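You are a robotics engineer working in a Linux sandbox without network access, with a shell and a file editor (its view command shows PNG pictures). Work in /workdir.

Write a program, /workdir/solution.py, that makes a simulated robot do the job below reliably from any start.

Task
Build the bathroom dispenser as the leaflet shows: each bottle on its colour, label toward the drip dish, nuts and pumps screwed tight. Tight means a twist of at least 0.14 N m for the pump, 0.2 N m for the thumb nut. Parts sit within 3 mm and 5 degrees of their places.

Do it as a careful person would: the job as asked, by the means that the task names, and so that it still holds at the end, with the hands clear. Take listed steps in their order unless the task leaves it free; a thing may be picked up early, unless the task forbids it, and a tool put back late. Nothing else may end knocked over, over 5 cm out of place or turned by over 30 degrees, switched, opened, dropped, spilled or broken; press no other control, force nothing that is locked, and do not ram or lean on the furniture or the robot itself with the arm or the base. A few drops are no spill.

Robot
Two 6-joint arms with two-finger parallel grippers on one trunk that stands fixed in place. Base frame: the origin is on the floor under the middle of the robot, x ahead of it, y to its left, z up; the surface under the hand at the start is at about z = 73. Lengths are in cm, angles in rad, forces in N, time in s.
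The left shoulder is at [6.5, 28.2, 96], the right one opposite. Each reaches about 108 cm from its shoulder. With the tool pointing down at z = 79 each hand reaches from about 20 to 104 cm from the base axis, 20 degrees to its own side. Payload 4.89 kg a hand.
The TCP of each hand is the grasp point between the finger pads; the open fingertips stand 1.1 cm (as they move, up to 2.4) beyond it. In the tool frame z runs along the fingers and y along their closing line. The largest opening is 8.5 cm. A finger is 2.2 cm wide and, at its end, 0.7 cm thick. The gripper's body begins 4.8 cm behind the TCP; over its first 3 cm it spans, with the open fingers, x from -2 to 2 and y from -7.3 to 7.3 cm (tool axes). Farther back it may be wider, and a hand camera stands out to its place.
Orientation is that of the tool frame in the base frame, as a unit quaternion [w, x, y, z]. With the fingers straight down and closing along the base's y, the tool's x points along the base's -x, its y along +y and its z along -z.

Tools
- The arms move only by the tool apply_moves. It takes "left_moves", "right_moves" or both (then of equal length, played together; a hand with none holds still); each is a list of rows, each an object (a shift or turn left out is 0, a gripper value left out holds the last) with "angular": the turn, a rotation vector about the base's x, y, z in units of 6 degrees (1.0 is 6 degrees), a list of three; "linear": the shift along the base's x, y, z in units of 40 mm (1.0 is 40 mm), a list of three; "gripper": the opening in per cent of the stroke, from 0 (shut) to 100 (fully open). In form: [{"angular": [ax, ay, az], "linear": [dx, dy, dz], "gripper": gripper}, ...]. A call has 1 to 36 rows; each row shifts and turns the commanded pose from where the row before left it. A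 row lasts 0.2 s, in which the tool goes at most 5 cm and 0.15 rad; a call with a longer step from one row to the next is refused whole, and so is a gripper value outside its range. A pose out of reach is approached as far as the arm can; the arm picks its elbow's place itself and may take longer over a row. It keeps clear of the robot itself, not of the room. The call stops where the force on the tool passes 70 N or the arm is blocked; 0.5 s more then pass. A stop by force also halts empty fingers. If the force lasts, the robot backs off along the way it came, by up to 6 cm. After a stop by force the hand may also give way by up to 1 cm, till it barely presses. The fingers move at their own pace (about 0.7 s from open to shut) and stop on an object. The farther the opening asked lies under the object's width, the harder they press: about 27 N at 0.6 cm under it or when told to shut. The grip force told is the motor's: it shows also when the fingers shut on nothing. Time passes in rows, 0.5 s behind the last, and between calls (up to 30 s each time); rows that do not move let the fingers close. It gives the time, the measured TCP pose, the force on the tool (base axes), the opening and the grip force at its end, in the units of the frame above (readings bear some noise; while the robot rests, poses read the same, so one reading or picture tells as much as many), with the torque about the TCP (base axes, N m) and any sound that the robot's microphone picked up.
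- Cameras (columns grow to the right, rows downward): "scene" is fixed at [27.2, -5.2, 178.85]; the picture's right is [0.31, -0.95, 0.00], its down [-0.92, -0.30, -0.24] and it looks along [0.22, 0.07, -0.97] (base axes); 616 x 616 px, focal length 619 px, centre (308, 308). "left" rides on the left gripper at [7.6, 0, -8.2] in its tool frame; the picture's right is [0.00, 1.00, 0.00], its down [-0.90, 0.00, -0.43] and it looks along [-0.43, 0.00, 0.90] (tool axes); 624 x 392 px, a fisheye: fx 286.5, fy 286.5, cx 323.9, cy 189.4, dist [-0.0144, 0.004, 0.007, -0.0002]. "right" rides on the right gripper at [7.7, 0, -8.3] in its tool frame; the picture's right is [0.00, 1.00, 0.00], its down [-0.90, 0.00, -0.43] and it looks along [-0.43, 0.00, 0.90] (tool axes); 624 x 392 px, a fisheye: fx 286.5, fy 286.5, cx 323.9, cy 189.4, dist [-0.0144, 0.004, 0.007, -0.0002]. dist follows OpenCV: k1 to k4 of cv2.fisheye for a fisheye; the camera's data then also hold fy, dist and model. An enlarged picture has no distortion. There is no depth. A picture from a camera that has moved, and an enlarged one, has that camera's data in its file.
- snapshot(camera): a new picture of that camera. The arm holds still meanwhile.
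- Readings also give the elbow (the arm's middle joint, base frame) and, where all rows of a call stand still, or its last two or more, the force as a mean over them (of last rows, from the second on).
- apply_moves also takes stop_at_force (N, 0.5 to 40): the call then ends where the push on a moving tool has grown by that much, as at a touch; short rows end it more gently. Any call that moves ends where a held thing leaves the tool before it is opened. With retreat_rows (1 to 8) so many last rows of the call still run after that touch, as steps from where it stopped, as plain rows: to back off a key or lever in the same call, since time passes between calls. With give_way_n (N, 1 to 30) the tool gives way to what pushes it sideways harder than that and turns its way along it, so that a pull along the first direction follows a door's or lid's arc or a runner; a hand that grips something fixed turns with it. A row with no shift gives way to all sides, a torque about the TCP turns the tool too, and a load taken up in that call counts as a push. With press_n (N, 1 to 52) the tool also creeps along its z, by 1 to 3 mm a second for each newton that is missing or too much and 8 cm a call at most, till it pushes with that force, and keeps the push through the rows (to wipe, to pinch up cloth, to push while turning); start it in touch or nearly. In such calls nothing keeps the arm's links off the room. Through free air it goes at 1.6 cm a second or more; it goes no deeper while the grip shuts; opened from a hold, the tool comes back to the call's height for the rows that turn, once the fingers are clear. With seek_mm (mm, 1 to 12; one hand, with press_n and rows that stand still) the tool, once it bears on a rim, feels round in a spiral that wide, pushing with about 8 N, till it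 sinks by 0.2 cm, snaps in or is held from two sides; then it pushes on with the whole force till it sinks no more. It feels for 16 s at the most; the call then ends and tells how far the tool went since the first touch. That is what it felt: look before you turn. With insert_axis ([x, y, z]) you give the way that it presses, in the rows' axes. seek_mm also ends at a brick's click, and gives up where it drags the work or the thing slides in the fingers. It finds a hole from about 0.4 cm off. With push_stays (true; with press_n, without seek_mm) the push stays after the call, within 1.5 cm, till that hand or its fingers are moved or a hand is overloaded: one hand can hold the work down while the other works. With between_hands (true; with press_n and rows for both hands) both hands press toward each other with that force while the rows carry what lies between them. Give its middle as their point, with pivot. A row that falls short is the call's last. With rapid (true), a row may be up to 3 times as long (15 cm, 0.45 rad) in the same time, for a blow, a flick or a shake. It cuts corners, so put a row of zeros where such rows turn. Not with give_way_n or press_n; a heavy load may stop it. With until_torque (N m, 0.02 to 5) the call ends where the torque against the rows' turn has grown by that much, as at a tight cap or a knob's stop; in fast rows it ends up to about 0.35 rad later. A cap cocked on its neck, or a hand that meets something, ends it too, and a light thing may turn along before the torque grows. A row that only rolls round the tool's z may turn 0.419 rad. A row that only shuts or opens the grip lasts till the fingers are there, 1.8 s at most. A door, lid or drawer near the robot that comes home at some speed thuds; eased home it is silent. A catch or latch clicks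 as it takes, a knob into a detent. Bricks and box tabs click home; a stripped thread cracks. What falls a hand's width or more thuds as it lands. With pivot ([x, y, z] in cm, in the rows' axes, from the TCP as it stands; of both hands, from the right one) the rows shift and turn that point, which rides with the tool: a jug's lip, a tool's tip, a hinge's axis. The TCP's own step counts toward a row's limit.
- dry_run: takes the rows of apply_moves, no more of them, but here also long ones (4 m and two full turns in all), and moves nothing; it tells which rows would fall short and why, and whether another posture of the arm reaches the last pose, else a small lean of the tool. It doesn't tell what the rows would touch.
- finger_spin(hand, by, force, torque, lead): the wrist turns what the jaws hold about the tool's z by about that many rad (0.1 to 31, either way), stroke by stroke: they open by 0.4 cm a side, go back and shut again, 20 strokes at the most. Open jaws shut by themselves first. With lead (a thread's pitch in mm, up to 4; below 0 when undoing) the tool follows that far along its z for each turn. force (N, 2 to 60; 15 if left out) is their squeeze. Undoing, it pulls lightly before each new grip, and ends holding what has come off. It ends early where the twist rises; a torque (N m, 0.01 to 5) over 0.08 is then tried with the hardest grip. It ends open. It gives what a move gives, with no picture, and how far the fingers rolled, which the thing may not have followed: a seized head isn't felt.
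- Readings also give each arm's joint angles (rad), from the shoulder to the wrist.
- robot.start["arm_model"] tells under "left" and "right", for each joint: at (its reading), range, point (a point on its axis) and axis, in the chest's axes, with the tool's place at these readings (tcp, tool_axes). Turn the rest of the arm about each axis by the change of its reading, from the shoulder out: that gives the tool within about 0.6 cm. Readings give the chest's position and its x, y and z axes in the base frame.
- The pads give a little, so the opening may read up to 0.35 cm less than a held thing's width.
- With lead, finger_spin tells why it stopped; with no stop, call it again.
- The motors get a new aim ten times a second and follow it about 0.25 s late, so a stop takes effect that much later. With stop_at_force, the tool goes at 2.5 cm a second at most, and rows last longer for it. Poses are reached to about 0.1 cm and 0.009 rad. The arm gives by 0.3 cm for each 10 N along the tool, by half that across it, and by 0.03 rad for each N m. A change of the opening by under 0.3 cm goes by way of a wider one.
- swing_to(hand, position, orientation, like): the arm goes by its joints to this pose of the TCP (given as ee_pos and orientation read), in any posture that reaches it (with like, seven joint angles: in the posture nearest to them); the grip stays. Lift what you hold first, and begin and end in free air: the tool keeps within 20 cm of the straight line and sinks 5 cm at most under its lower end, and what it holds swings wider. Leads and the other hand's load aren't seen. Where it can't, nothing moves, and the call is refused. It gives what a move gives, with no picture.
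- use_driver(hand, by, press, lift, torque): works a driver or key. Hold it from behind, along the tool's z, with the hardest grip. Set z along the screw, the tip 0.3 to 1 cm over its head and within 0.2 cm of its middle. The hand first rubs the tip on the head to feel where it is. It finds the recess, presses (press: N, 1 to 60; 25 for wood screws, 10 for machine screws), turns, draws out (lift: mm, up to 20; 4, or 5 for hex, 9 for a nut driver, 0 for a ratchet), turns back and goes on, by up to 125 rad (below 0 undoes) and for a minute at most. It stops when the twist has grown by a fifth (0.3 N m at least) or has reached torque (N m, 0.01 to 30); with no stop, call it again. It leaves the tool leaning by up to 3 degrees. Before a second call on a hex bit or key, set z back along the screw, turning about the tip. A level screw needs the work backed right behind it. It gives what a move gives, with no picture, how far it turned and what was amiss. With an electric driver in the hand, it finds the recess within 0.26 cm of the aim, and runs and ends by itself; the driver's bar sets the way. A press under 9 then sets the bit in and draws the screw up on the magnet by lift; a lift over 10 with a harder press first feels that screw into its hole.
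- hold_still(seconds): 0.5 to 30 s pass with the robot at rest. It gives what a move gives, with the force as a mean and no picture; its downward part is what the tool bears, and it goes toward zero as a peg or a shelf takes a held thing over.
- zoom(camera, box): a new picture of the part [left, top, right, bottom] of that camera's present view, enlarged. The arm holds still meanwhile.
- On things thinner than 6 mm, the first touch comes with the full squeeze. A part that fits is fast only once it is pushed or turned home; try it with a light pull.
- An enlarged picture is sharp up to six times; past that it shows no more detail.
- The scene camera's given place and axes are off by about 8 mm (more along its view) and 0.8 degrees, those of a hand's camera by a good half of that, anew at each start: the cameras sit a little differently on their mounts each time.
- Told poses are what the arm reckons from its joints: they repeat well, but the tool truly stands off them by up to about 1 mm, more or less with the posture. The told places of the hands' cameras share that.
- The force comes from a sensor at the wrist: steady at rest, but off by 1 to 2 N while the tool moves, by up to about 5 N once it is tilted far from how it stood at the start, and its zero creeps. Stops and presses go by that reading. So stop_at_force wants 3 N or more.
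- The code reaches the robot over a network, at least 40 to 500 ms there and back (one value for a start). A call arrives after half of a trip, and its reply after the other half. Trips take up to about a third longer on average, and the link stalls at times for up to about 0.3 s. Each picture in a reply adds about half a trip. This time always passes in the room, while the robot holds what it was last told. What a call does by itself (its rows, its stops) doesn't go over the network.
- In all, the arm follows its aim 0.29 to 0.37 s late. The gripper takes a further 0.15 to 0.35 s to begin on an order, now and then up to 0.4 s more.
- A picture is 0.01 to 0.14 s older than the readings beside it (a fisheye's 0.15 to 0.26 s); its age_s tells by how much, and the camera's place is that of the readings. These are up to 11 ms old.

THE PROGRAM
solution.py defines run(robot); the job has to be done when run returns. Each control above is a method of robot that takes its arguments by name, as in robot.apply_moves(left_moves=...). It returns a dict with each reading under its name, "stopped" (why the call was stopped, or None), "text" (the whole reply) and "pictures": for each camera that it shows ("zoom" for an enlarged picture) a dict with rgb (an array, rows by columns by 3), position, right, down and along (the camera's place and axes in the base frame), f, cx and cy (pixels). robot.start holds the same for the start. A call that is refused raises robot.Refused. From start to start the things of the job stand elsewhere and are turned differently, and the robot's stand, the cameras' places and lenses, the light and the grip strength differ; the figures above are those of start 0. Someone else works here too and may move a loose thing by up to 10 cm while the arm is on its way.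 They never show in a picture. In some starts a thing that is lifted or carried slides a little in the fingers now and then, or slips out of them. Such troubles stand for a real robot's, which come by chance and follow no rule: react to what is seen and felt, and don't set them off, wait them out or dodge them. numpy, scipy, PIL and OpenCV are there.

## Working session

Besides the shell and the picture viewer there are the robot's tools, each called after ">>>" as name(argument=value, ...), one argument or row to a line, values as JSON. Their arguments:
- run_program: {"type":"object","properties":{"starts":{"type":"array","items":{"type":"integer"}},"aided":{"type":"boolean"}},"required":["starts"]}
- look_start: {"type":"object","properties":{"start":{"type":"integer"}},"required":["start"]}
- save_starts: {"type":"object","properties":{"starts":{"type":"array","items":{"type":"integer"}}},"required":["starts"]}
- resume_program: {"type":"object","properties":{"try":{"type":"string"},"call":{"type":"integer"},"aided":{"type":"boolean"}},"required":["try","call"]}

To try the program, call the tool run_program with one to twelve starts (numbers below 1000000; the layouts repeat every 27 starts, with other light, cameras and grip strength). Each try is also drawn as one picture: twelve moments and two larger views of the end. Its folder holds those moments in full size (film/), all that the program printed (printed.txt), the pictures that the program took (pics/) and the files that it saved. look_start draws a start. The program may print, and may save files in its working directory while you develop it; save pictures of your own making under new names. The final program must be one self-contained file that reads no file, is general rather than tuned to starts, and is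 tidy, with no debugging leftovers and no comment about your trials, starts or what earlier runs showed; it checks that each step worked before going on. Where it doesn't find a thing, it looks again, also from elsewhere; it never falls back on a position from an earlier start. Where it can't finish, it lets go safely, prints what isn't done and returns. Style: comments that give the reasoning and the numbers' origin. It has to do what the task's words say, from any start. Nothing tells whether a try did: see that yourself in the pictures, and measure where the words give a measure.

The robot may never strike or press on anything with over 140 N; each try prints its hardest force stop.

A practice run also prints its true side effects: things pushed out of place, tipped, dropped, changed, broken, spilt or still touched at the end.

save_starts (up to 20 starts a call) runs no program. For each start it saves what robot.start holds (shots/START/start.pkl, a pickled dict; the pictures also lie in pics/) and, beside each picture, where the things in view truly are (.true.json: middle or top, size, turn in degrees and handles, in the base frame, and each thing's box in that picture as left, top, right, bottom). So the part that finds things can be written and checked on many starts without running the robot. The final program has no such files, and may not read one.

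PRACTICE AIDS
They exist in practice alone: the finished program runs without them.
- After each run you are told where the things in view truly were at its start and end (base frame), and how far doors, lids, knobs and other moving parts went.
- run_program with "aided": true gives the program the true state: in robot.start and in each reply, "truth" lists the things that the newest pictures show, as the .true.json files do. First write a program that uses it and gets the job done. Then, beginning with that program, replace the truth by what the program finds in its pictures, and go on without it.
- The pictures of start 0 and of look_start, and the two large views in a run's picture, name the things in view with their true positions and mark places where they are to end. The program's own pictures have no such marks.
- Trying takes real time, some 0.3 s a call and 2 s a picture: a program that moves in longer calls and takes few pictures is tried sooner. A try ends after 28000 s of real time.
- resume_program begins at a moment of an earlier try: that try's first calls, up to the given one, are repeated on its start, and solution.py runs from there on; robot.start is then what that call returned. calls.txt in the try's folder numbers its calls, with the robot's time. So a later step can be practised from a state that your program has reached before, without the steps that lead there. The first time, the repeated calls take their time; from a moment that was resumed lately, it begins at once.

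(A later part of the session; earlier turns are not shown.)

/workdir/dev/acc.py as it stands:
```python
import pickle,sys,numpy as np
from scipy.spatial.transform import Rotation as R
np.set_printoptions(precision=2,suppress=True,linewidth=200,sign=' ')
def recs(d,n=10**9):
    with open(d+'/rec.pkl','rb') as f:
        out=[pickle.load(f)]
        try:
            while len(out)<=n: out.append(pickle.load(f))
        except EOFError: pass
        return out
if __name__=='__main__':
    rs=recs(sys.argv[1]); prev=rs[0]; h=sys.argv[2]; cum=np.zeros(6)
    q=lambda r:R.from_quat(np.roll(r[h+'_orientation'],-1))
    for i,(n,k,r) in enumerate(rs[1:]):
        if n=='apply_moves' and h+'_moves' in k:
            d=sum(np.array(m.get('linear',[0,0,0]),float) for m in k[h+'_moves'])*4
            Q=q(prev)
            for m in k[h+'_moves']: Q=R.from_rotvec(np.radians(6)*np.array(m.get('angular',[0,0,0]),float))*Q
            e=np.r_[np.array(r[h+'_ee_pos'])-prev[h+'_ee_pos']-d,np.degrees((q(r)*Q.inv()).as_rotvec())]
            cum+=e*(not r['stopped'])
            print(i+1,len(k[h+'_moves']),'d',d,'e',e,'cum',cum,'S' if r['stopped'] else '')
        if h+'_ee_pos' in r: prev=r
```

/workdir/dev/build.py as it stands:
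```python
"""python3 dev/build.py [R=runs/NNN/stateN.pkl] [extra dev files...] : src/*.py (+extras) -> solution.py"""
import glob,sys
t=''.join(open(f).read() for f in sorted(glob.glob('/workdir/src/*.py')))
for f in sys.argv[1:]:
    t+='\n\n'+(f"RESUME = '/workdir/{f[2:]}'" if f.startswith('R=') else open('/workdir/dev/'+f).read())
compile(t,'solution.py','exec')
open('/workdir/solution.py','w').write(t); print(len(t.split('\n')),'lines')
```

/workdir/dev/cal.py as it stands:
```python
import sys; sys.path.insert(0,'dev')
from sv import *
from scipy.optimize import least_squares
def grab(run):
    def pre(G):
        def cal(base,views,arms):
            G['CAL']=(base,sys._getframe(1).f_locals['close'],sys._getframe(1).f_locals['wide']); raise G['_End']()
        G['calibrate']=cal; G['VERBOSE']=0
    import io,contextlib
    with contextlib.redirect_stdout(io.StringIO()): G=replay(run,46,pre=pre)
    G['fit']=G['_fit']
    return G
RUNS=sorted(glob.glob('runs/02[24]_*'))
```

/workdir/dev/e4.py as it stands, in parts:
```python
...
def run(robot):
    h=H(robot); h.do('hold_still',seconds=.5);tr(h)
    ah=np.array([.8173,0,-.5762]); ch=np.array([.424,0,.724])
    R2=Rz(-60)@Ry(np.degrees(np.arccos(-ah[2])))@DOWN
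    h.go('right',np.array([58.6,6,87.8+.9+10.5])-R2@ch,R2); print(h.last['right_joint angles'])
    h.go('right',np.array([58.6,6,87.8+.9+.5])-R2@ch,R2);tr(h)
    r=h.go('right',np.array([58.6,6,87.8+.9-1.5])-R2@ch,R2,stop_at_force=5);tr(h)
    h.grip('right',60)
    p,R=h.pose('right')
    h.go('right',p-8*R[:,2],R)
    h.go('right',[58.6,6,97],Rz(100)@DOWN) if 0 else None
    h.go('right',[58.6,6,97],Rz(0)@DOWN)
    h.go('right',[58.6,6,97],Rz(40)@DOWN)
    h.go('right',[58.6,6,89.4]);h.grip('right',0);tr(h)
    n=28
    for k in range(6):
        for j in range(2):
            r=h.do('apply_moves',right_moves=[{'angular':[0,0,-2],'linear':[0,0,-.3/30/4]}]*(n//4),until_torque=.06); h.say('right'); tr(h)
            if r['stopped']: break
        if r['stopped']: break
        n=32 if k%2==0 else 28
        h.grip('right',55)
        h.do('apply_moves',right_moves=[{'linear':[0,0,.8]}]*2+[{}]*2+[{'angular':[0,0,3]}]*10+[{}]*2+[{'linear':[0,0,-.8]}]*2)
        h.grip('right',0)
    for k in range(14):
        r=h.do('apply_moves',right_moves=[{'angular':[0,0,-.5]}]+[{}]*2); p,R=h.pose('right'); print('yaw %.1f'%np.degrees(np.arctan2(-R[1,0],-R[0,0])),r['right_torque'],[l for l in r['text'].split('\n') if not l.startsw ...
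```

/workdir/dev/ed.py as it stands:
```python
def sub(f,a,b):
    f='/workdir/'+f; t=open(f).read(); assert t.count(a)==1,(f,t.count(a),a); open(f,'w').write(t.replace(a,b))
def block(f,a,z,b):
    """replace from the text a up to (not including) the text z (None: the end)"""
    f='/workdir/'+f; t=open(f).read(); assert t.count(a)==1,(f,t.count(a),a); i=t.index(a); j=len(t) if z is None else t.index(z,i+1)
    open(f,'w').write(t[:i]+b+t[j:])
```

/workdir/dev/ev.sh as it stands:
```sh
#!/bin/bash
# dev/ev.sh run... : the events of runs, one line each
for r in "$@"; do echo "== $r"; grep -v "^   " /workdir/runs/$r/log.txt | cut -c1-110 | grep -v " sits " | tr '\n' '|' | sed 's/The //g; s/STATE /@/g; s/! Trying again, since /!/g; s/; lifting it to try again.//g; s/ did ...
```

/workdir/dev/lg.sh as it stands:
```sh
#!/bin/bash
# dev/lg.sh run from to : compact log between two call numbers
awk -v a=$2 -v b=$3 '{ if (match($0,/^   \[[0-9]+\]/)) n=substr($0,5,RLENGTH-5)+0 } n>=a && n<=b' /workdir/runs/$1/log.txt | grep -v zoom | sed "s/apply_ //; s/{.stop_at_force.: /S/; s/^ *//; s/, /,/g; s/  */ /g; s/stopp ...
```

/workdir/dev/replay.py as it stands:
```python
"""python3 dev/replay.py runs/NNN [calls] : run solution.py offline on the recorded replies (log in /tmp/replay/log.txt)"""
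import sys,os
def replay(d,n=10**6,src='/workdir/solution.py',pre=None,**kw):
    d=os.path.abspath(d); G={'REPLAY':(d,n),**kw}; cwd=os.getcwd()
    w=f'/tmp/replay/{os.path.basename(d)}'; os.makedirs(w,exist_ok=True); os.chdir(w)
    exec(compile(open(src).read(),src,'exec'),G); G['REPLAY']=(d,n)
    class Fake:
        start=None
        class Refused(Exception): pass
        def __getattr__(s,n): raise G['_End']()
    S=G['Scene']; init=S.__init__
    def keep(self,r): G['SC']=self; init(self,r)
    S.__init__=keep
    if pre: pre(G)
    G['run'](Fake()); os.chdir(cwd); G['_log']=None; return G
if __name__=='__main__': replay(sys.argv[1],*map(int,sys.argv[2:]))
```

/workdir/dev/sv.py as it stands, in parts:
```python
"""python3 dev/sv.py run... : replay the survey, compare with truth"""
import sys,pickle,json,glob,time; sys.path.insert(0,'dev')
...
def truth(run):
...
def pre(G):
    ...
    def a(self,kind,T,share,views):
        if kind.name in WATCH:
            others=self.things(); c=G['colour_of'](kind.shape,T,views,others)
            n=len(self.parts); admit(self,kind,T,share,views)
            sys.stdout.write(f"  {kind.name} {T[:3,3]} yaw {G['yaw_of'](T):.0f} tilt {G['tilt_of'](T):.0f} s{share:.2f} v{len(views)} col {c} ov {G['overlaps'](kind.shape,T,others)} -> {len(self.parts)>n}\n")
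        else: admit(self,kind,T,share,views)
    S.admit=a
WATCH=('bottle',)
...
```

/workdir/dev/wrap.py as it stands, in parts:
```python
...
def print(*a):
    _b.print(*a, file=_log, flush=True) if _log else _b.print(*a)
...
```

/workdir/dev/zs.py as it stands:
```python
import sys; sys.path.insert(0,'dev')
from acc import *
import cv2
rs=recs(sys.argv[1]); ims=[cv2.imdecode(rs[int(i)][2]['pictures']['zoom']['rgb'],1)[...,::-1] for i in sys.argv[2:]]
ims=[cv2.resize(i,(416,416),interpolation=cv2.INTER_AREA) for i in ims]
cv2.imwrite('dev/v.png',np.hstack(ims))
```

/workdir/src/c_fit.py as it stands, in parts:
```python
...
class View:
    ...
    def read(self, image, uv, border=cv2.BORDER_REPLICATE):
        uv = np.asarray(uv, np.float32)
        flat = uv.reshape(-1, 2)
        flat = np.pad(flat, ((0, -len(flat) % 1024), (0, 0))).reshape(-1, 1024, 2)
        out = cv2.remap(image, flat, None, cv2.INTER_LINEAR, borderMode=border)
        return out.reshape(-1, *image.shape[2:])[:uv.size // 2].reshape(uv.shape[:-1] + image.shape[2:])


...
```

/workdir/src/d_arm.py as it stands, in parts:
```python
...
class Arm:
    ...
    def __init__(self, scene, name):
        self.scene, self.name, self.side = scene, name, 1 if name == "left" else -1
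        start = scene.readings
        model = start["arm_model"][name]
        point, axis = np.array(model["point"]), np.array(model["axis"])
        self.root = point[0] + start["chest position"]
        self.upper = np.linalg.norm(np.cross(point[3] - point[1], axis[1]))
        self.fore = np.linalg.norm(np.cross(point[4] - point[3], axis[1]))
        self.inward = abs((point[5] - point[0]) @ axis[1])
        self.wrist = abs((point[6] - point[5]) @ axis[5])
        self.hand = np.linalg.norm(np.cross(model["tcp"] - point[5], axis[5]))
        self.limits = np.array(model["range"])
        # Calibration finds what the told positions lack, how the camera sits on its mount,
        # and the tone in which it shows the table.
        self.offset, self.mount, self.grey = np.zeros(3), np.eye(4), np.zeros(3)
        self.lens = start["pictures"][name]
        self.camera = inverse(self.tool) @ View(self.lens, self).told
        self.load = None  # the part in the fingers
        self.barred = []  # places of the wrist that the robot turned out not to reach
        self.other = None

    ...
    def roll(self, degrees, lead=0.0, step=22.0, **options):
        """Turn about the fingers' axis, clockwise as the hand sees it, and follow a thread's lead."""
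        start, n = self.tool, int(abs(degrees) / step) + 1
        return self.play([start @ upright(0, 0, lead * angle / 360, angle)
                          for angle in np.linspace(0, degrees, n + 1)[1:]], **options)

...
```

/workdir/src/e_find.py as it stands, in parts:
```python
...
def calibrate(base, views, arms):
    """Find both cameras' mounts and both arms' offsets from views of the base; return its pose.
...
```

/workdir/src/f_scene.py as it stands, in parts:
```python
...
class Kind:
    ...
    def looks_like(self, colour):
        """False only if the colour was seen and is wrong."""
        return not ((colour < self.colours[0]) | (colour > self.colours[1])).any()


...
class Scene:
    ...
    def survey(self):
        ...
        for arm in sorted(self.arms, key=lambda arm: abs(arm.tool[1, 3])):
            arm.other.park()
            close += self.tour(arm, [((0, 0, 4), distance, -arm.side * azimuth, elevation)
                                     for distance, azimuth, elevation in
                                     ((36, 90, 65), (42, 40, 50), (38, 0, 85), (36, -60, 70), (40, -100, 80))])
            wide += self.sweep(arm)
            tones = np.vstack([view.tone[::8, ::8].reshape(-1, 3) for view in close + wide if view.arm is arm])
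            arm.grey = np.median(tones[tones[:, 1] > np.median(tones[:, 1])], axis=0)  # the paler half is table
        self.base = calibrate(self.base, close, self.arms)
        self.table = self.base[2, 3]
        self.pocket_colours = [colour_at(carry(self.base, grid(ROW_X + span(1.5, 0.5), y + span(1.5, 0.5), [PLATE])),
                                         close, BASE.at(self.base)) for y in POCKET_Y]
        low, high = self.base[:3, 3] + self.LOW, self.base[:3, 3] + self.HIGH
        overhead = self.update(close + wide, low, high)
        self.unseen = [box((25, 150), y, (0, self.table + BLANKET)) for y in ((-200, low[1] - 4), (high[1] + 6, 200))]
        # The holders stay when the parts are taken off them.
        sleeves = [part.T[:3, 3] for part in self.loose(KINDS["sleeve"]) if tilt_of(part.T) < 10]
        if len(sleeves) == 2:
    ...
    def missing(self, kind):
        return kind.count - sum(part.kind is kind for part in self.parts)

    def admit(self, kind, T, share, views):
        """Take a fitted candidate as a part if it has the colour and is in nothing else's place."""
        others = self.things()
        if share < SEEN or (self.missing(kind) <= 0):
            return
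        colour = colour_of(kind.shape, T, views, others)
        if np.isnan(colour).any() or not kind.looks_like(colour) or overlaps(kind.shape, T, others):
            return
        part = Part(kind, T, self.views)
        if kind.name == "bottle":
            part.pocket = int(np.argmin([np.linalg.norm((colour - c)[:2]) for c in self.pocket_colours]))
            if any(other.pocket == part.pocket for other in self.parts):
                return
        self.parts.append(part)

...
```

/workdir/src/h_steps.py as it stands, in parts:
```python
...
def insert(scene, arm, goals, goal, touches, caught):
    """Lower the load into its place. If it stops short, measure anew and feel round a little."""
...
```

```bash
cd /workdir && cat > /tmp/e.py <<'EOF'
import sys; sys.path.insert(0,'dev')
from ed import *
sub('src/f_scene.py',"        self.base = calibrate(self.base, close, self.arms)\n","""        # The wide views show the base off their middle, which parts its yaw from the camera's roll.
        self.base = calibrate(self.base, close + wide, self.arms)
""")
sub('src/f_scene.py',"""            part.pocket = int(np.argmin([np.linalg.norm((colour - c)[:2]) for c in self.pocket_colours]))
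""","""            # With its shaded sides and its label a bottle shows 0.7 of its pocket's tint.
            part.pocket = int(np.argmin([np.linalg.norm((colour - 0.7 * c)[:2]) for c in self.pocket_colours]))
""")
t=open('dev/sv.py').read()
t=t.replace("""            sys.stdout.write(f"  {kind.name} {T[:3,3]} yaw {G['yaw_of'](T):.0f} tilt {G['tilt_of'](T):.0f} s{share:.2f} v{len(views)} col {c} ov {G['overlaps'](kind.shape,T,others)} -> {len(self.parts)>n}\\n")""",
"""            LOG.append((kind,T,share,len(views),c,len(self.parts)>n))""").replace("if kind.name in WATCH","if 1")
t=t[:t.index("WATCH=(")]+'''LOG=[]
NAMES=dict(bottle='bottle',sleeve='sleeve',dish='dish',bar='bar',nut='nut',pump='pump')
if __name__=='__main__':
  import io,contextlib
  for run in sys.argv[1:]:
    run=run.split('/')[-1]; LOG.clear()
    n=min(int(f.split('state')[-1][:-4]) for f in glob.glob(f'runs/{run}/state*.pkl'))
    with contextlib.redirect_stdout(io.StringIO()): G=replay('runs/'+run,n,pre=pre)
    sc=G['SC']; tr=truth(run); out=[]
    for kind,T,share,nv,c,ok in LOG:
        if kind.name not in NAMES: continue
        m=G['carry'](T,kind.shape.middle); e=min([np.linalg.norm(m-t['centre']) for t in tr if kind.name in t['name']]+[99])
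        true=e<(2 if kind.name=='pump' else 0.8)
        if true and ok: out.append(f"{kind.name[:2]}{share*100:.0f}")
        elif true or ok or (share>.3 and kind.looks_like(c)): out.append(f"[{'MISSED' if true else 'FALSE' if ok else 'f'} {kind.name} t{G['tilt_of'](T):.0f} s{share:.2f} v{nv}{' '+str(c) if true or ok else ''}]")
    print(run,*out,{k.name:sc.missing(k) for k in G['KINDS'].values() if sc.missing(k)},[(k.name,p.round(0).tolist()) for k,p in sc.hints if sc.missing(k)],flush=True)
'''
open('dev/sv.py','w').write(t)
EOF
python3 /tmp/e.py; python3 dev/build.py wrap.py; ls -d runs/02[24]_* | xargs -P2 -n1 python3 dev/sv.py 2>&1
```

```text
2224 lines
022_start0 ba72 [f bar t0 s0.49 v6] [f bar t0 s0.48 v6] [f bar t0 s0.39 v6] bo60 bo57 bo53 [f bottle t0 s0.36 v1] sl68 sl62 di56 pu64 pu66 pu68 nu51 nu51 [f nut t0 s0.38 v2] [f nut t0 s0.35 v2] {} []
022_start1 ba74 [f bar t0 s0.52 v6] [f bar t0 s0.51 v6] bo63 bo62 bo56 [f bottle t0 s0.40 v1] sl76 sl69 di79 pu68 pu70 nu72 nu66 [f nut t0 s0.39 v2] [f nut t0 s0.35 v2] {'pump': 1} [('pump', [37.0, -12.0, 78.0]), ('pump', [71.0, -46.0, 76.0])]
022_start5 ba74 [f bar t0 s0.51 v6] [f bar t0 s0.47 v6] bo60 bo58 bo54 [f bottle t0 s0.39 v1] sl77 sl74 di71 pu67 pu59 pu71 nu66 nu64 [f nut t0 s0.38 v2] [f nut t0 s0.34 v2] {} []
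022_start8 ba70 [f bar t0 s0.48 v6] [f bar t0 s0.47 v6] bo57 bo55 bo55 [f bottle t0 s0.38 v1] sl64 sl55 di69 pu57 pu62 nu56 nu55 [f nut t0 s0.39 v2] [f nut t0 s0.33 v2] {'pump': 1} [('pump', [75.0, -26.0, 74.0]), ('pump', [75.0, -27.0, 74.0]), ('pump', [72.0, -27.0, 73.0]), ('pump', [48.0, -15.0, 76.0]), ('pump', [46.0, -19.0, 77.0])]
024_start10 ba74 [f bar t0 s0.51 v6] [f bar t0 s0.50 v6] [f bar t0 s0.34 v6] bo59 bo54 bo51 [f bottle t0 s0.40 v1] sl74 sl68 di70 pu65 pu70 pu68 nu69 nu58 [f nut t0 s0.36 v2] [f nut t0 s0.35 v2] {} []
024_start12 ba75 [f bar t0 s0.52 v6] [f bar t0 s0.51 v6] [f bar t0 s0.37 v6] bo62 bo58 bo54 [f bottle t0 s0.41 v1] sl77 sl74 di77 pu68 pu72 nu71 nu55 [f nut t0 s0.36 v2] [f nut t0 s0.35 v3] {'pump': 1} [('pump', [34.0, -33.0, 80.0]), ('pump', [33.0, -20.0, 72.0])]
024_start14 ba63 [f bar t0 s0.44 v6] [f bar t0 s0.44 v6] bo60 bo49 bo48 [f bottle t0 s0.39 v1] sl57 sl53 di61 pu59 pu53 pu58 nu62 nu46 [f nut t0 s0.36 v2] [f nut t0 s0.35 v2] {} []
024_start18 ba78 [f bar t0 s0.54 v6] [f bar t0 s0.53 v6] [f bar t0 s0.39 v6] bo60 bo60 bo58 [f bottle t0 s0.38 v1] sl80 sl75 di78 pu72 pu72 nu74 nu66 [f nut t0 s0.31 v2] {'pump': 1} []
024_start20 ba75 [f bar t0 s0.55 v6] [f bar t0 s0.53 v6] bo62 bo61 bo56 [f bottle t0 s0.42 v1] sl79 sl74 di80 pu73 pu78 nu65 nu64 [f nut t0 s0.39 v2] [f nut t0 s0.32 v2] {'pump': 1} [('pump', [48.0, -9.0, 73.0]), ('pump', [48.0, -19.0, 73.0])]
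024_start24 ba71 [f bar t0 s0.49 v6] [f bar t0 s0.48 v6] bo54 bo53 bo53 [f bottle t0 s0.37 v1] [f bottle t0 s0.30 v1] sl72 sl70 di67 pu60 pu62 pu66 nu66 nu58 [f nut t0 s0.33 v2] {} []
024_start26 ba75 [f bar t0 s0.52 v6] [f bar t0 s0.51 v6] bo64 bo53 bo50 [f bottle t0 s0.37 v1] sl75 sl74 di67 pu73 pu66 nu65 nu58 [f nut t0 s0.42 v2] [f nut t0 s0.34 v2] {'pump': 1} []
024_start3 ba74 [f bar t0 s0.53 v6] [f bar t0 s0.50 v6] bo60 bo58 bo51 [f bottle t0 s0.36 v1] sl72 sl71 di67 pu67 pu68 nu62 nu61 [f nut t0 s0.39 v2] [f nut t0 s0.34 v2] {'pump': 1} [('pump', [44.0, -23.0, 75.0])]
024_start6 ba65 [f bar t0 s0.43 v6] bo56 bo54 bo52 [f bottle t0 s0.36 v1] sl60 sl51 di65 [f dish t0 s0.35 v6] [f dish t0 s0.33 v6] pu58 nu54 nu52 [f nut t0 s0.35 v2] [f nut t0 s0.31 v2] {'pump': 2} [('pump', [85.0, -39.0, 74.0]), ('pump', [41.0, 17.0, 76.0])]
024_start9 ba73 [f bar t0 s0.53 v6] [f bar t0 s0.49 v6] bo63 bo55 bo50 [f bottle t0 s0.39 v1] sl73 sl68 di63 pu66 pu68 pu69 nu65 nu63 [f nut t0 s0.36 v2] [f nut t0 s0.35 v2] {} []
```

```bash
cd /workdir; dev/ev.sh 024_start14 024_start24 024_start26 024_start20 024_start18 022_start1 022_start5 022_start8 | cut -c1-1500; ls runs/024_start24 runs/024_start24/film
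```

```text
== 024_start14
@survey 43 {'bottle': 2, 'pump': 1}|!things have moved.|!the fingers missed the dish.|@dish 103|!the bottle does not sit right.|!things have moved.|!the bottle does not sit right.|!things have moved.|!the bottle does not sit right.|!things have moved.|!the bottle does not sit right.|!the bottle does not sit right.|!the bottle does not sit right.|Not done, since things have moved: the bottles, the sleeves, the lock bar, the thumb nuts, the pumps.|
== 024_start24
@survey 43 {}|!the left arm was stopped in row 30 (left hand): the held thing left the tool.|!the dish has left the fingers.|Not done, since no dish is to be found: the drip dish, the bottles, the sleeves, the lock bar, the thumb nuts,|
== 024_start26
@survey 43 {'pump': 1}|@dish 94|!the left arm was stopped in row 20 (left hand): the held thing left the tool.|!the bottle has left the fingers.|!the left arm was stopped in row 11 (left hand): the held thing left the tool.|!the bottle has left the fingers.|@bottle 203|@bottle 225|@bottle 246|!things have moved.|@sleeve 265|@sleeve 281|@bar 299|nut 0.31.|@nut 353|nut 0.40.|@nut 419|pump 0.25 after 545.|@pump 484|!the right arm fell short.|!the right arm has no clear way.|!the right arm has no clear way.|!the right arm has no clear way.|!the right arm has no clear way.|!the right arm has no clear way.|!the right arm has no clear way.|!the right arm has no clear way.|!the right arm has no clear way.|Not done, since the right arm has no clear way: the pumps.|
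== 024_start20
@survey 43 {'pump': 1}|@dish 69|@bottle 85|@bottle 104|@bottle 124|!things have moved.|@sleeve 142|@sleeve 159|@bar 175|nut 0.30.|@nut 225|nut 0.39.|@nut 278|pump 0.23 after 535.|@pump 338|pump 0.24 after 544.|@pump 404|Not done, since there is no way to take hold of the pump: the pumps.|
== 024_start18
@survey 43 {}|@dish 60|@bottle 78|!the bottle does not sit right.|@bottle 113|@bottle 134|@sleeve 151|@sleeve 167|@bar 183|nut 0.30.|@nut 234|nut 0.29.|@nut 282|!things have moved.|pump 0.25 after 571.|@pump 404|pump 0.24 after 539.|@pump 452|pump 0.23 after 535.|@pump 532|dispenser is built.|
== 022_start1
@survey 43 {'pump': 1}|@dish 84|@bottle 106|@bottle 128|@bottle 148|@sleeve 165|@sleeve 181|@bar 197|nut 0.28.|@nut 236|nut 0.28.|@nut 286|pump 0.24 after 557.|@pump 344|pump 0.23 after 570.|@pump 432|!the right arm did not arrive (None).|!the right arm did not arrive (None).|!the right arm did not arrive (None).|!the right arm did not arrive (None).|!the right arm did not arrive (None).|!the right arm did not arrive (None).|!the right arm did not arrive (None).|!the right arm did not arrive (None).|!the right arm did not arrive (None).|Not done, since the right arm did not arrive (None): the pumps.|
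== 022_start5
@survey 43 {}|@dish 60|@bottle 76|@bottle 93|@bottle 114|@sleeve 131|@sleeve 148|!the bar has left the fingers.|@bar 181|nut 0.37.|@nut 219|nut 0.27.|@nut 257|pump 0.23 after 549.|@pump 318|!the pump is not where it was.|pump 0.24 after 536.|@pump 388|pump 0.23 after 548.|@pump 470|dispenser is built.|
== 022_start8
@survey 43 {'pump': 1}|dish (0.4 cm short)|dish (0.4 cm short)|dish (0.3 cm short)|dish (0.4 cm short)|dish (0.5 cm short)|@dish 98|@bottle 116|bottle (0.5 cm short)|@bottle 144|@bottle 166|@sleeve 182|@sleeve 200|@bar 216|nut 0.33.|@nut 272|!the right arm did not arrive (stopped in row 10 (right hand): the held thing left the to|!the nut has left the fingers.|nut 0.36.|@nut 326|!the right arm has no clear way.|!the right arm has no clear way.|!the right arm has no clear way.|Not done, since the right arm has no clear way: the pumps.|
runs/024_start24:
calls.txt
film
film.png
log.txt
pics
printed.txt
rec.pkl
solution.py
state43.pkl
truth.pkl

runs/024_start24/film:
00_0s.png
01_16s.png
02_28s.png
03_49s.png
04_62s.png
05_97s.png
06_108s.png
07_126s.png
08_141s.png
09_170s.png
10_189s.png
11_212s.png
```

```bash
cd /workdir && dev/lg.sh 024_start24 44 64 150 | grep -v "^fit" | head -40; grep -n "heard" runs/02[24]_*/log.txt | cut -c1-60 | head -20; grep -o "heard[^,]*" runs/02[24]_*/log.txt | sort | uniq -c
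```

```text
[44] 97s r n15 p[57.58,-29.32,110.51] F[-0.6,-0.3,-2.5] Tz0.0 op8.51/0.0 
[45] 102s l n23 p[70.3,27.48,83.29] F[-0.1,0.3,0.4] Tz0.0 op5.43/0.0 
[47] 104s l n3 p[70.45,27.41,79.81] F[-0.7,0.4,0.5] Tz0.0 op5.43/0.1 
[48] 106s l n8 S7.0} p[70.46,27.42,76.39] F[-0.4,0.1,0.3] Tz0.01 op5.43/0.0 
[49] 108s l n1 p[70.44,27.39,76.41] F[-0.4,-0.4,0.5] Tz0.0 op3.61/21.7 
[50] 110s l n4 S25} p[70.46,27.39,77.94] F[-0.2,-0.5,-1.4] Tz-0.03 op3.61/21.5 
[51] 111s l n1 p[70.44,27.39,78.41] F[-0.2,-0.5,-1.1] Tz-0.02 op3.61/22.0 
[52] 118s l n36 p[63.06,2.91,97.13] F[-0.4,-0.4,-0.3] Tz0.0 op0.0/17.7 stopped in row 30 (left hand): the held thing left the tool; the commanded pose
! Trying again,since the left arm was stopped in row 30 (left hand): the held thing left the tool.
! Trying again,since the dish has left the fingers.
[53] 121s l n9 p[63.5,12.65,118.43] F[-1.3,0.4,-0.8] Tz0.0 op8.51/0.1 
[55] 124s l n10 p[50.84,-0.35,116.95] F[2.6,-0.1,4.1] Tz0.18 op8.51/0.1 
[57] 126s l n9 p[51.35,13.27,114.85] F[-1.1,-1.2,1.8] Tz0.1 op8.51/0.0 
[59] 129s l n8 p[60.87,3.79,120.16] F[1.1,-0.2,0.8] Tz0.02 op8.51/0.0 
[61] 134s l n8 p[60.98,16.19,104.5] F[0.8,0.0,-1.3] Tz0.02 op8.51/0.1 
[63] 136s l n8 p[78.42,20.03,105.75] F[0.2,0.4,-0.6] Tz0.0 op8.51/0.0 
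runs/022_start8/log.txt:496:   [281] 692s/936r apply_ r n20 
runs/024_start24/log.txt:124:   [52] 118s/161r apply_ l n36 
runs/024_start26/log.txt:238:   [106] 271s/480r apply_ l n35
runs/024_start26/log.txt:339:   [152] 384s/628r apply_ l n25
runs/024_start3/log.txt:123:   [52] 130s/167r apply_ l n24  
      1 runs/022_start8/log.txt:heard: thud stopped in row 10 (right hand): the held thing left the tool; the commanded pose is now the measured one
      1 runs/024_start24/log.txt:heard: thud stopped in row 30 (left hand): the held thing left the tool; the commanded pose is now the measured one
      1 runs/024_start26/log.txt:heard: thud stopped in row 11 (left hand): the held thing left the tool; the commanded pose is now the measured one
      1 runs/024_start26/log.txt:heard: thud stopped in row 20 (left hand): the held thing left the tool; the commanded pose is now the measured one
      1 runs/024_start3/log.txt:heard: thud
```

View /workdir/runs/024_start24/film/11_212s.png

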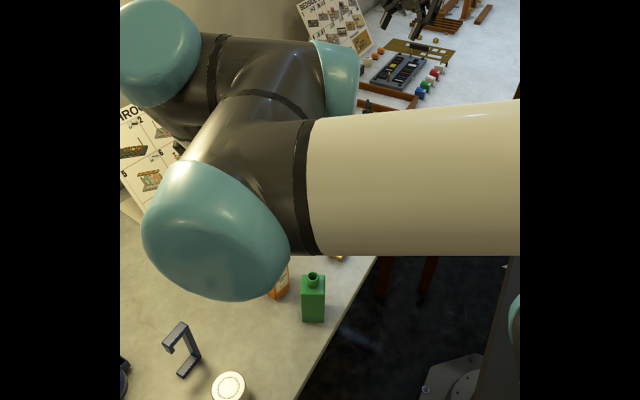

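```bash
cd /workdir && python3 dev/zs.py runs/024_start24 54 56 58 60; dev/lg.sh 024_start26 100 160 150 | grep -v "^fit.*s0.[0-3]" | head -70
```

```text
fit BOTTLE v1 s0.75 [71.22 34.35 72.84] yaw 139.3 tilt 0.0 d [ 0. -0.2 -0.08] 0.1
fit BOTTLE v1 s0.72 [62.61 32.72 72.95] yaw 4.4 tilt 0.0 d [ 0.05 0. -0.07] 0.0
[101] 258s l n3 p[71.22,34.4,86.2] F[-0.3,-0.3,0.5] Tz-0.02 op6.43/0.1 
[102] 260s l n8 S7.0} p[71.27,34.4,82.72] F[-0.1,0.1,-0.3] Tz0.0 op6.43/0.0 
[103] 263s l n1 p[71.28,34.39,82.73] F[0.3,-0.2,-0.4] Tz-0.01 op4.61/32.9 
[104] 265s l n4 S25} p[71.28,34.39,84.21] F[0.3,0.2,-3.1] Tz-0.01 op4.61/33.0 
[105] 266s l n1 p[71.28,34.38,84.75] F[0.2,0.1,-3.0] Tz-0.02 op4.61/32.3 
[106] 271s l n35 p[69.86,10.11,103.72] F[0.2,1.5,-1.2] Tz0.0 op0.0/26.8 stopped in row 20 (left hand): the held thing left the tool; the commanded pos
! Trying again,since the left arm was stopped in row 20 (left hand): the held thing left the tool.
! Trying again,since the bottle has left the fingers.
[107] 274s l n9 p[63.43,17.74,123.76] F[-0.1,0.2,-0.6] Tz-0.02 op8.52/0.1 
[109] 278s l n12 p[60.01,-2.52,119.88] F[1.6,-0.8,1.4] Tz0.1 op8.52/0.0 
[111] 281s l n8 p[54.43,10.11,120.46] F[0.8,-1.1,-0.1] Tz0.0 op8.52/0.1 
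[113] 286s l n15 p[71.03,25.66,120.26] F[-1.4,1.2,-1.6] Tz0.08 op8.52/0.1 
fit BAR v2 s0.77 [52.04 -3.91 74.06] yaw -0.2 tilt 0.0 d [ 0. 0.07 -0.05] 0.1
fit BOTTLE v3 s0.53 [62.72 32.78 72.99] yaw 4.5 tilt 0.0 d [ 0.1 0.06 -0.03] 0.1
fit BOTTLE v4 s0.51 [53.39 14.58 72.94] yaw 3.1 tilt 0.0 d [-0.05 -0.03 -0.01] 1.8
fit SLEEVE v2 s0.66 [ 76.96 -24.43 73.8 ] yaw 0.3 tilt 0.0 d [ 0.12 0.06 -0.01] 0.0
fit SLEEVE v2 s0.64 [ 69.93 -24.35 73.77] yaw -1.3 tilt 0.0 d [0.08 0.13 0. ] 0.0
fit PUMP v2 s0.69 [ 56.5 -27.7 74.85] yaw 116.0 tilt 99.7 d [ 0.08 0.09 -0.02] 1.1
fit PUMP v3 s0.69 [ 65.32 -24.17 74.6 ] yaw -38.9 tilt 92.5 d [-0.1 0.07 0.02] 2.3
fit NUT v2 s0.60 [ 47.52 -33.14 72.94] yaw -1.6 tilt 0.0 d [-0.01 0.01 -0.01] 0.0
fit NUT v1 s0.65 [ 95.27 -20.17 72.95] yaw -1.5 tilt 0.0 d [-0.5 0.43 -0. ] 0.0
fit BOTTLE v4 s0.58 [70.11 19.92 73.03] yaw 2.3 tilt 0.0 d [0.1 0.02 0.04] 2.3
fit BOTTLE v4 s0.48 [88.38 20.45 72.99] yaw 91.0 tilt 0.0 d [ 0.17 -0.05 0. ] 1.0
fit PUMP v4 s0.46 [90.55 8.3 81.97] yaw 153.8 tilt 12.1 d [ 0.04 -0.03 -0.06] 1.7
[115] 299s l n7 p[57.52,26.35,110.48] F[-0.8,0.5,-1.9] Tz0.02 op8.52/0.1 
[116] 301s r n6 p[65.78,-25.58,101.97] F[-0.5,-0.2,0.2] Tz0.03 op8.52/0.1 
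[118] 305s r n10 p[60.48,-1.22,101.09] F[0.4,-0.5,-0.8] Tz-0.05 op8.52/0.0 
[120] 308s r n9 p[53.11,-14.66,96.3] F[0.0,0.1,0.3] Tz0.0 op8.52/0.1 
[122] 310s r n4 p[57.43,-10.72,99.72] F[-0.2,-0.5,-0.4] Tz0.0 op8.52/0.0 
fit BAR v4 s0.80 [52. -3.91 74.08] yaw -0.1 tilt 0.0 d [-0.03 0. -0.04] 0.0
fit BOTTLE v1 s0.68 [62.74 33.36 72.98] yaw 2.5 tilt 0.0 d [ 0.02 0.58 -0.04] 2.0
fit BOTTLE v1 s0.69 [53.4 14.64 72.93] yaw 1.7 tilt 0.0 d [ 0.01 0.06 -0.02] 1.4
fit SLEEVE v2 s0.77 [ 76.95 -24.51 73.76] yaw 0.2 tilt 0.0 d [-0.01 -0.08 -0.05] 0.1
fit SLEEVE v4 s0.83 [ 69.95 -24.5 73.74] yaw -1.5 tilt 0.0 d [ 0.02 -0.15 -0.02] 0.2
fit PUMP v4 s0.84 [ 56.43 -27.77 74.86] yaw 117.3 tilt 100.3 d [-0.06 -0.07 -0.01] 1.5
fit PUMP v4 s0.63 [ 65.29 -24.15 74.61] yaw -37.6 tilt 90.3 d [-0.03 0.02 0.02] 3.0
fit BOTTLE v3 s0.70 [70.14 19.99 73.01] yaw 1.8 tilt 0.0 d [ 0.03 0.07 -0.01] 0.6
fit PUMP v4 s0.42 [82.82 10.74 76.7 ] yaw -38.9 tilt 143.0 d [-0. -0. 0.] 1.1
[124] 321s r n10 p[57.49,-34.27,110.49] F[-0.3,0.1,0.0] Tz0.03 op8.52/0.0 
[125] 323s l n8 p[74.75,22.52,107.63] F[0.0,0.0,-0.2] Tz-0.05 op8.52/0.1 
[127] 326s l n8 p[68.53,5.72,106.89] F[1.5,-1.4,2.0] Tz0.11 op8.52/0.1 
[129] 329s l n4 p[75.61,5.52,111.58] F[1.0,-1.2,1.4] Tz0.07 op8.52/0.0 
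[131] 331s l n6 p[80.21,17.44,112.41] F[0.2,-0.4,-0.2] Tz-0.01 op8.52/0.1 
fit NUT v1 s0.68 [ 95.34 -20.26 72.96] yaw -1.5 tilt 0.0 d [ 0.07 -0.09 0. ] 0.0
fit BOTTLE v3 s0.71 [70.06 19.98 73.05] yaw 2.8 tilt 0.0 d [-0.08 -0.02 0.02] 1.0
fit PUMP v4 s0.46 [91.89 -0.61 81.6 ] yaw 165.9 tilt 3.0 d [ 0.15 -0.16 -0.24] 2.2
fit PUMP v4 s0.42 [89.1 9.39 82.08] yaw 105.7 tilt 9.9 d [-0.03 0.07 -0.01] 2.9
[133] 341s l n10 p[56.69,14.82,106.32] F[0.2,-0.2,0.0] Tz-0.01 op8.52/0.1 
[135] 344s l n10 p[59.92,-6.15,97.38] F[1.5,-1.5,2.9] Tz0.15 op8.52/0.0 
[137] 348s l n8 p[50.64,3.06,95.2] F[2.1,-1.2,1.7] Tz0.13 op8.52/0.1 
[139] 352s l n12 p[68.22,21.22,96.02] F[-1.8,0.4,-1.5] Tz0.06 op8.52/0.1 
fit BAR v4 s0.79 [52.02 -3.89 74.15] yaw -0.2 tilt 0.0 d [0.02 0.02 0.03] 0.1
fit BOTTLE v1 s0.63 [62.74 32.89 72.98] yaw 2.4 tilt 0.0 d [-0. -0.47 -0.03] 0.1
fit BOTTLE v4 s0.50 [53.4 14.57 72.95] yaw 2.5 tilt 0.0 d [-0. -0.07 0. ] 0.8
fit SLEEVE v1 s0.79 [ 77.02 -24.93 73.81] yaw 0.2 tilt 0.0 d [ 0.07 -0.42 0. ] 0.0
fit SLEEVE v2 s0.81 [ 69.92 -24.54 73.77] yaw -1.5 tilt 0.0 d [-0.03 -0.03 0. ] 0.0
fit PUMP v1 s0.62 [ 56.42 -27.93 74.86] yaw 115.6 tilt 99.9 d [-0.01 -0.15 -0.01] 1.7
fit PUMP v2 s0.69 [ 65.31 -24.21 74.58] yaw -36.5 tilt 90.2 d [ 0.02 -0.06 -0.01] 1.4
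fit NUT v1 s0.61 [ 95.21 -20.26 72.96] yaw -1.5 tilt 0.0 d [-0.13 -0. 0. ] 0.0
fit BOTTLE v4 s0.53 [70.09 19.83 72.97] yaw 3.8 tilt 0.0 d [ 0.03 -0.14 -0.06] 1.1
fit PUMP v2 s0.52 [46.45 -1.65 84.78] yaw 8.8 tilt 107.2 d [ 0. -0. -0.] 0.5
[141] 363s l n12 p[55.55,17.04,93.56] F[1.3,-1.5,1.8] Tz0.12 op8.52/0.0 
fit BOTTLE v1 s0.83 [70.25 19.91 72.89] yaw 2.7 tilt 0.0 d [ 0.16 0.08 -0.13] 1.1
[143] 366s l n8 p[63.16,5.49,91.99] F[1.4,-1.8,2.9] Tz0.18 op8.52/0.1 
fit BOTTLE v1 s0.76 [70.2 20.08 72.88] yaw 0.9 tilt 0.0 d [-0.06 0.17 -0.14] 1.8
[145] 370s l n14 p[70.23,20.05,89.79] F[0.0,0.1,0.4] Tz-0.02 op6.41/0.0 
fit BOTTLE v1 s0.78 [70.05 19.9 72.89] yaw 93.3 tilt 0.0 d [-0.14 -0.18 -0.13] 2.4
[147] 372s l n3 p[70.03,19.89,86.36] F[0.2,-0.1,-0.1] Tz-0.01 op6.41/0.0 
```

View /workdir/dev/v.png

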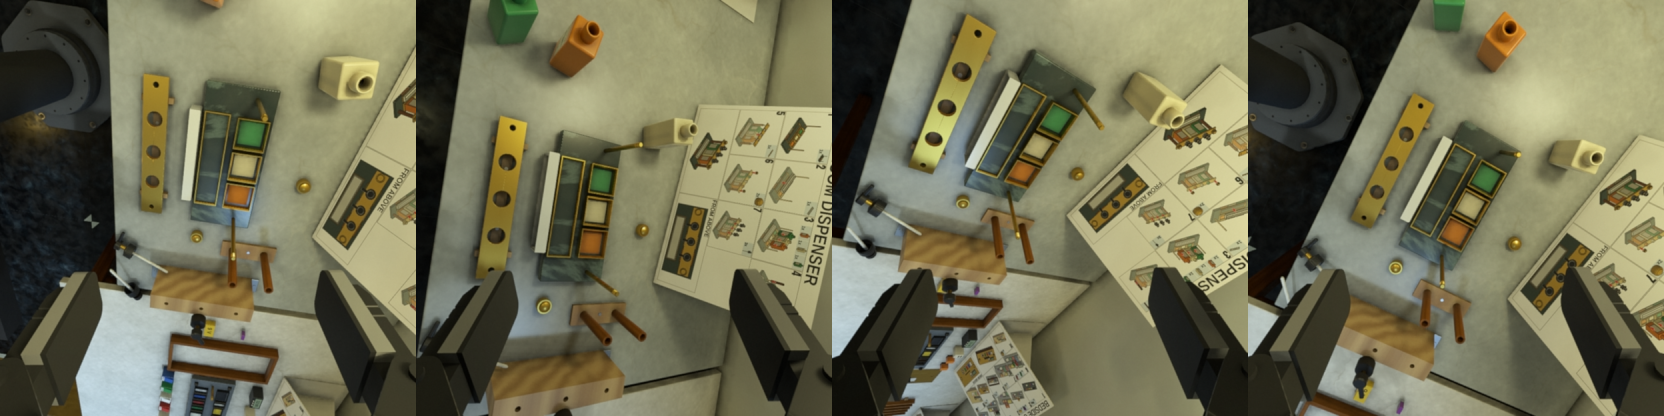

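```bash
cd /workdir && grep -n -B7 "does not sit right" runs/024_start14/log.txt | grep -v zoom | cut -c1-150 | head -16; grep -n -B9 "does not sit right" runs/024_start18/log.txt | grep -v zoom | cut -c1-150;  grep -n -B22 -A3 "fell short" runs/024_start26/log.txt | grep -v zoom | cut -c1-250
```

```text
328-      fit None v1 s0.79 [-0.07  0.01  0.18] yaw 0.0 tilt 0.0 d [-0.07  0.01  0.18] 0.0
329-      fit BOTTLE v2 s0.71 [ 63.57 -10.2   74.75] yaw -1.8 tilt 0.2 d [ 0.01 -0.06 -0.15] 1.2
330-   [166] 360s/569r apply_ l n13  p[52.68, 26.22, 110.44] F[2.5, 0.9, -2.1] Tz-0.21 op8.47/0.2 
331-   [167] 364s/571r apply_ r n14  p[43.33, -7.47, 100.9] F[0.3, 1.4, 0.9] Tz-0.14 op8.51/0.1 
333-      fit BOTTLE v1 s0.81 [ 64.08 -10.16  74.69] yaw -1.8 tilt 0.2 d [ 0.51  0.04 -0.06] 0.0
334-The bottle sits 5.2 mm and 1.2 degrees off its place.
335:! Trying again, since the bottle does not sit right.
--
372-      fit None v1 s0.73 [0.1  0.02 0.15] yaw 0.0 tilt 0.0 d [0.1  0.02 0.15] 0.0
373-      fit BOTTLE v2 s0.71 [ 63.53 -10.13  74.85] yaw -0.7 tilt 0.2 d [-0.02  0.   -0.05] 0.2
374-   [188] 395s/612r apply_ r n10  p[47.7, -6.75, 94.14] F[0.0, 1.7, 0.3] Tz-0.15 op8.51/0.1 
376-      fit BOTTLE v1 s0.80 [ 63.96 -10.21  74.74] yaw -1.9 tilt 0.2 d [ 0.42 -0.07 -0.11] 1.2
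377-The bottle sits 4.0 mm and 1.3 degrees off its place.
378:! Trying again, since the bottle does not sit right.
--
410-      fit None v1 s0.73 [0.1  0.01 0.14] yaw 0.0 tilt 0.0 d [0.1  0.01 0.14] 0.0
177-   [90] 196s/282r apply_ l n31 {'stop_at_force': 7.0} p[73.66, 1.03, 84.9] F[0.0, -0.3, -1.3] Tz0.0 op4.61/35.6 stopped in row 31 (left hand): the
178-   [91] 198s/283r apply_ l n1  p[73.66, 1.03, 84.9] F[-0.3, -0.3, 0.6] Tz0.0 op5.53/0.0 
179-   [92] 200s/286r apply_ l n7  p[73.72, 1.1, 91.81] F[-0.1, -0.1, 0.4] Tz-0.01 op5.53/0.0 
181-      fit None v1 s0.82 [-0.02 -0.01 -0.07] yaw -0.0 tilt 0.0 d [-0.02 -0.01 -0.07] 0.0
183-      fit None v1 s0.78 [0.01 0.08 0.09] yaw -0.0 tilt 0.0 d [0.01 0.08 0.09] 0.0
184-      fit BOTTLE v2 s0.79 [73.59  0.96 74.94] yaw 1.2 tilt 0.4 d [-0.   -0.06 -0.04] 1.1
185-The bottle sits 0.6 mm and 89.0 degrees off its place.
186:! Trying again, since the bottle does not sit right.
852-   [470] 1448s/2020r apply_ r n2  p[68.61, 1.96, 94.6] F[0.0, 0.2, -0.7] Tz0.02 op4.68/0.1 
853-   [471] 1451s/2023r apply_ r n13 {'stop_at_force': 7.0} p[68.63, 1.98, 89.12] F[-0.5, -0.3, -0.8] Tz0.02 op4.68/0.1 
854-   [472] 1454s/2026r apply_ r n1  p[68.63, 1.98, 89.1] F[-0.6, 0.7, -0.6] Tz0.02 op3.29/32.2 
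855-   [473] 1455s/2028r apply_ r n1  p[68.63, 1.99, 89.1] F[-0.4, 0.6, -0.4] Tz0.05 op3.29/32.9 
856-   [474] 1456s/2030r apply_ r n1  p[68.63, 1.99, 89.09] F[-0.3, 0.2, -0.6] Tz0.05 op3.29/32.7 
857-   [475] 1458s/2033r apply_ r n1  p[68.63, 2.0, 89.09] F[0.0, -0.1, -0.9] Tz0.08 op3.29/33.1 
858-   [476] 1459s/2035r apply_ r n1  p[68.6, 2.02, 89.09] F[-0.2, -0.1, -0.7] Tz0.1 op3.29/32.9 
859-   [477] 1460s/2037r apply_ r n1  p[68.62, 1.96, 89.09] F[-0.8, 0.2, -0.7] Tz0.13 op3.29/33.1 
860-   [478] 1461s/2039r apply_ r n1  p[68.62, 1.98, 89.09] F[-0.7, 0.4, -0.9] Tz0.15 op3.29/32.7 
861-   [479] 1462s/2041r apply_ r n1  p[68.62, 1.98, 89.08] F[0.1, 0.3, -1.5] Tz0.19 op3.29/33.3 
862-   [480] 1464s/2043r apply_ r n1  p[68.62, 1.98, 89.08] F[-0.4, 0.3, -0.4] Tz0.22 op3.29/32.7 
863-   [481] 1465s/2045r apply_ r n1  p[68.62, 1.98, 89.08] F[-0.2, -0.5, -1.1] Tz0.23 op3.29/32.7 
864-   [482] 1466s/2047r apply_ r n1  p[68.62, 1.99, 89.07] F[-0.1, -0.5, -0.8] Tz0.27 op3.29/32.8 
865-   [483] 1468s/2049r apply_ r n1  p[68.62, 1.99, 89.07] F[-0.2, -0.1, -0.9] Tz0.01 op4.68/0.0 
866-   [484] 1470s/2051r apply_ r n7  p[68.6, 1.98, 96.09] F[-0.3, 0.3, -1.8] Tz0.01 op4.68/0.0 
867-The pump holds 0.25 N m after 545 degrees.
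868-STATE pump 484
869-   [485] 1498s/2093r apply_ r n10  p[66.82, -26.64, 99.94] F[0.0, 0.7, -0.9] Tz0.01 op8.47/0.1 
871-   [487] 1502s/2098r apply_ r n10  p[48.77, -26.84, 93.02] F[0.4, 0.8, -0.7] Tz-0.09 op8.47/0.0 
873-   [489] 1505s/2102r apply_ r n10  p[52.34, -15.12, 88.02] F[1.2, 1.1, -0.9] Tz-0.23 op8.47/0.0 
874:! Trying again, since the right arm fell short.
875-   [490] 1530s/2139r apply_ r n6  p[52.53, -14.0, 88.07] F[1.4, 0.3, -1.5] Tz-0.19 op8.47/0.1 
877-   [492] 1539s/2147r apply_ r n36  p[50.43, -27.56, 91.91] F[-0.2, 0.7, -1.2] Tz-0.06 op8.47/0.0 
```

```bash
cd /workdir && dev/lg.sh 024_start26 484 520 170 | head -50; python3 - <<'EOF'
import sys; sys.path.insert(0,'dev')
from acc import *
rs=recs('runs/024_start26')
for i in (487,489,490,492,493,494):
    if i<len(rs): r=rs[i][2]; print(i,r.get('right_joint angles'),r.get('right_elbow'),r.get('right_orientation'),r['text'][-200:].replace('\n',' ')[-150:] if i==489 else '')
print(len(rs)); m=rs[0]['arm_model']['right']; print(m['range'])
EOF
```

```text
[484] 1470s r n7 p[68.6,1.98,96.09] F[-0.3,0.3,-1.8] Tz0.01 op4.68/0.0 
The pump holds 0.25 N m after 545 degrees.
STATE pump 484
[485] 1498s r n10 p[66.82,-26.64,99.94] F[0.0,0.7,-0.9] Tz0.01 op8.47/0.1 
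[487] 1502s r n10 p[48.77,-26.84,93.02] F[0.4,0.8,-0.7] Tz-0.09 op8.47/0.0 
[489] 1505s r n10 p[52.34,-15.12,88.02] F[1.2,1.1,-0.9] Tz-0.23 op8.47/0.0 
! Trying again,since the right arm fell short.
[490] 1530s r n6 p[52.53,-14.0,88.07] F[1.4,0.3,-1.5] Tz-0.19 op8.47/0.1 
[492] 1539s r n36 p[50.43,-27.56,91.91] F[-0.2,0.7,-1.2] Tz-0.06 op8.47/0.0 
[493] 1543s r n13 p[49.83,-31.48,92.99] F[-0.5,0.6,-0.3] Tz-0.04 op8.47/0.0 
[495] 1546s r n8 p[59.46,-35.29,92.44] F[-0.7,-0.1,-0.7] Tz0.01 op8.47/0.0 
fit PUMP v3 s0.77 [ 56.5 -27.79 74.89] yaw 117.2 tilt 100.1 d [ 0. -0. 0.] 1.0
[497] 1563s r n30 p[58.39,-24.41,83.9] F[0.2,-0.4,-0.6] Tz-0.01 op2.28/0.1 
fit PUMP v1 s0.81 [ 56.46 -27.76 74.89] yaw 117.3 tilt 100.0 d [-0.04 0.04 0.01] 0.3
fit PUMP v1 s0.79 [ 65.4 -24.16 74.55] yaw -37.3 tilt 89.7 d [ 0.03 -0.01 -0.04] 1.1
[499] 1565s r n3 p[58.47,-25.33,80.49] F[0.2,-0.7,-0.9] Tz-0.02 op2.28/0.1 
[500] 1568s r n8 S7.0} p[58.54,-26.19,77.0] F[0.1,0.2,-0.6] Tz0.0 op2.28/0.1 
[501] 1570s r n1 p[58.53,-26.19,77.0] F[0.1,-0.1,-0.3] Tz0.0 op0.55/30.5 
[502] 1571s r n4 S25} p[58.53,-26.21,78.49] F[-0.2,-0.6,-1.7] Tz0.0 op0.55/30.5 
[503] 1572s r n1 p[58.52,-26.2,78.98] F[0.3,0.1,-1.4] Tz-0.03 op0.55/30.3 
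[504] 1579s r n26 p[52.54,-24.78,78.8] F[0.4,0.5,-0.5] Tz0.01 op0.55/30.5 
fit None v1 s0.91 [ 0.01 0.15 -0.06] yaw -0.0 tilt 0.0 d [ 0.01 0.15 -0.06] 0.0
fit None v2 s0.66 [ 52.6 -24.69 78.89] yaw 178.7 tilt 170.2 d [0.03 0.05 0.1 ] 0.4
fit None v2 s0.66 [ 52.6 -24.68 78.88] yaw 178.6 tilt 170.1 d [0.03 0.06 0.1 ] 0.6
fit None v2 s0.66 [ 52.6 -24.69 78.88] yaw 178.6 tilt 170.2 d [0.04 0.06 0.1 ] 0.5
[507] 1582s r n3 p[52.48,-24.75,78.59] F[0.5,0.4,-0.9] Tz0.02 op0.55/30.6 
[508] 1584s r n7 S7.0} p[52.45,-24.83,76.82] F[0.0,-0.2,0.4] Tz0.01 op0.55/30.9 STOP6
[509] 1586s r n1 p[52.45,-24.83,76.83] F[-0.5,0.1,-0.6] Tz0.02 op1.39/0.0 
[510] 1588s r n7 p[53.54,-24.21,83.69] F[-0.3,0.1,-1.2] Tz0.02 op1.39/0.1 
[511] 1591s r n6 p[48.5,-24.89,94.32] F[-0.1,-0.6,-1.1] Tz0.01 op8.47/0.1 
[513] 1594s r n10 p[61.86,-24.87,89.85] F[-0.6,-0.2,-0.9] Tz0.09 op8.47/0.0 
[515] 1598s r n11 p[52.6,-38.49,88.43] F[-1.0,0.3,-0.5] Tz0.06 op8.47/0.0 
fit PUMP v3 s0.78 [ 49.68 -24.56 74.85] yaw 87.5 tilt 99.8 d [-0. 0. 0.] 3.4
! Trying again,since the right arm has no clear way.
! Trying again,since the right arm has no clear way.
! Trying again,since the right arm has no clear way.
! Trying again,since the right arm has no clear way.
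! Trying again,since the right arm has no clear way.
! Trying again,since the right arm has no clear way.
! Trying again,since the right arm has no clear way.
! Trying again,since the right arm has no clear way.
Not done,since the right arm has no clear way: the pumps.
[517] 1632s r n15 p[57.56,-34.34,110.56] F[-1.1,0.2,0.0] Tz-0.02 op8.47/0.1 
487 [0.176, 0.007, 0.0, 2.512, 3.122, 1.819, -2.691] [6.2, -41.3, 138.51] [0.022, 0.934, -0.166, 0.317] 
489 [0.648, 0.501, 0.0, 1.944, 2.281, 2.539, -2.012] [21.91, -29.1, 133.3] [0.349, 0.866, -0.174, 0.314] turn about the tool's z of: [5.061, -1.047] chest position: [-0.0, -0.0, 95.99] chest axes: [[1.0, 0.0001, 0.0], [-0.0001, 1.0, 0.0], [0.0, 0.0, 1.0]]
490 [0.653, 0.497, 0.0, 1.936, 2.309, 2.501, -2.463] [21.7, -29.11, 133.39] [0.386, 0.892, 0.016, 0.233] 
492 [0.024, 0.017, 0.0, 2.529, 3.154, 1.574, 1.576] [6.7, -41.29, 138.5] [0.21, 0.669, 0.681, 0.214] 
493 [-0.283, -0.12, 0.0, 2.592, 2.993, 1.192, 2.745] [1.31, -39.9, 138.19] [-0.087, 0.945, 0.103, 0.299] 
494 None None None 
518
[[-2.96706, 2.96706], [-1.65806, 1.95477], [0.0, 0.0], [0.03491, 2.86234], [-1.15192, 4.76475], [-2.96706, 2.96706], [-3.05433, 3.05433]]
```

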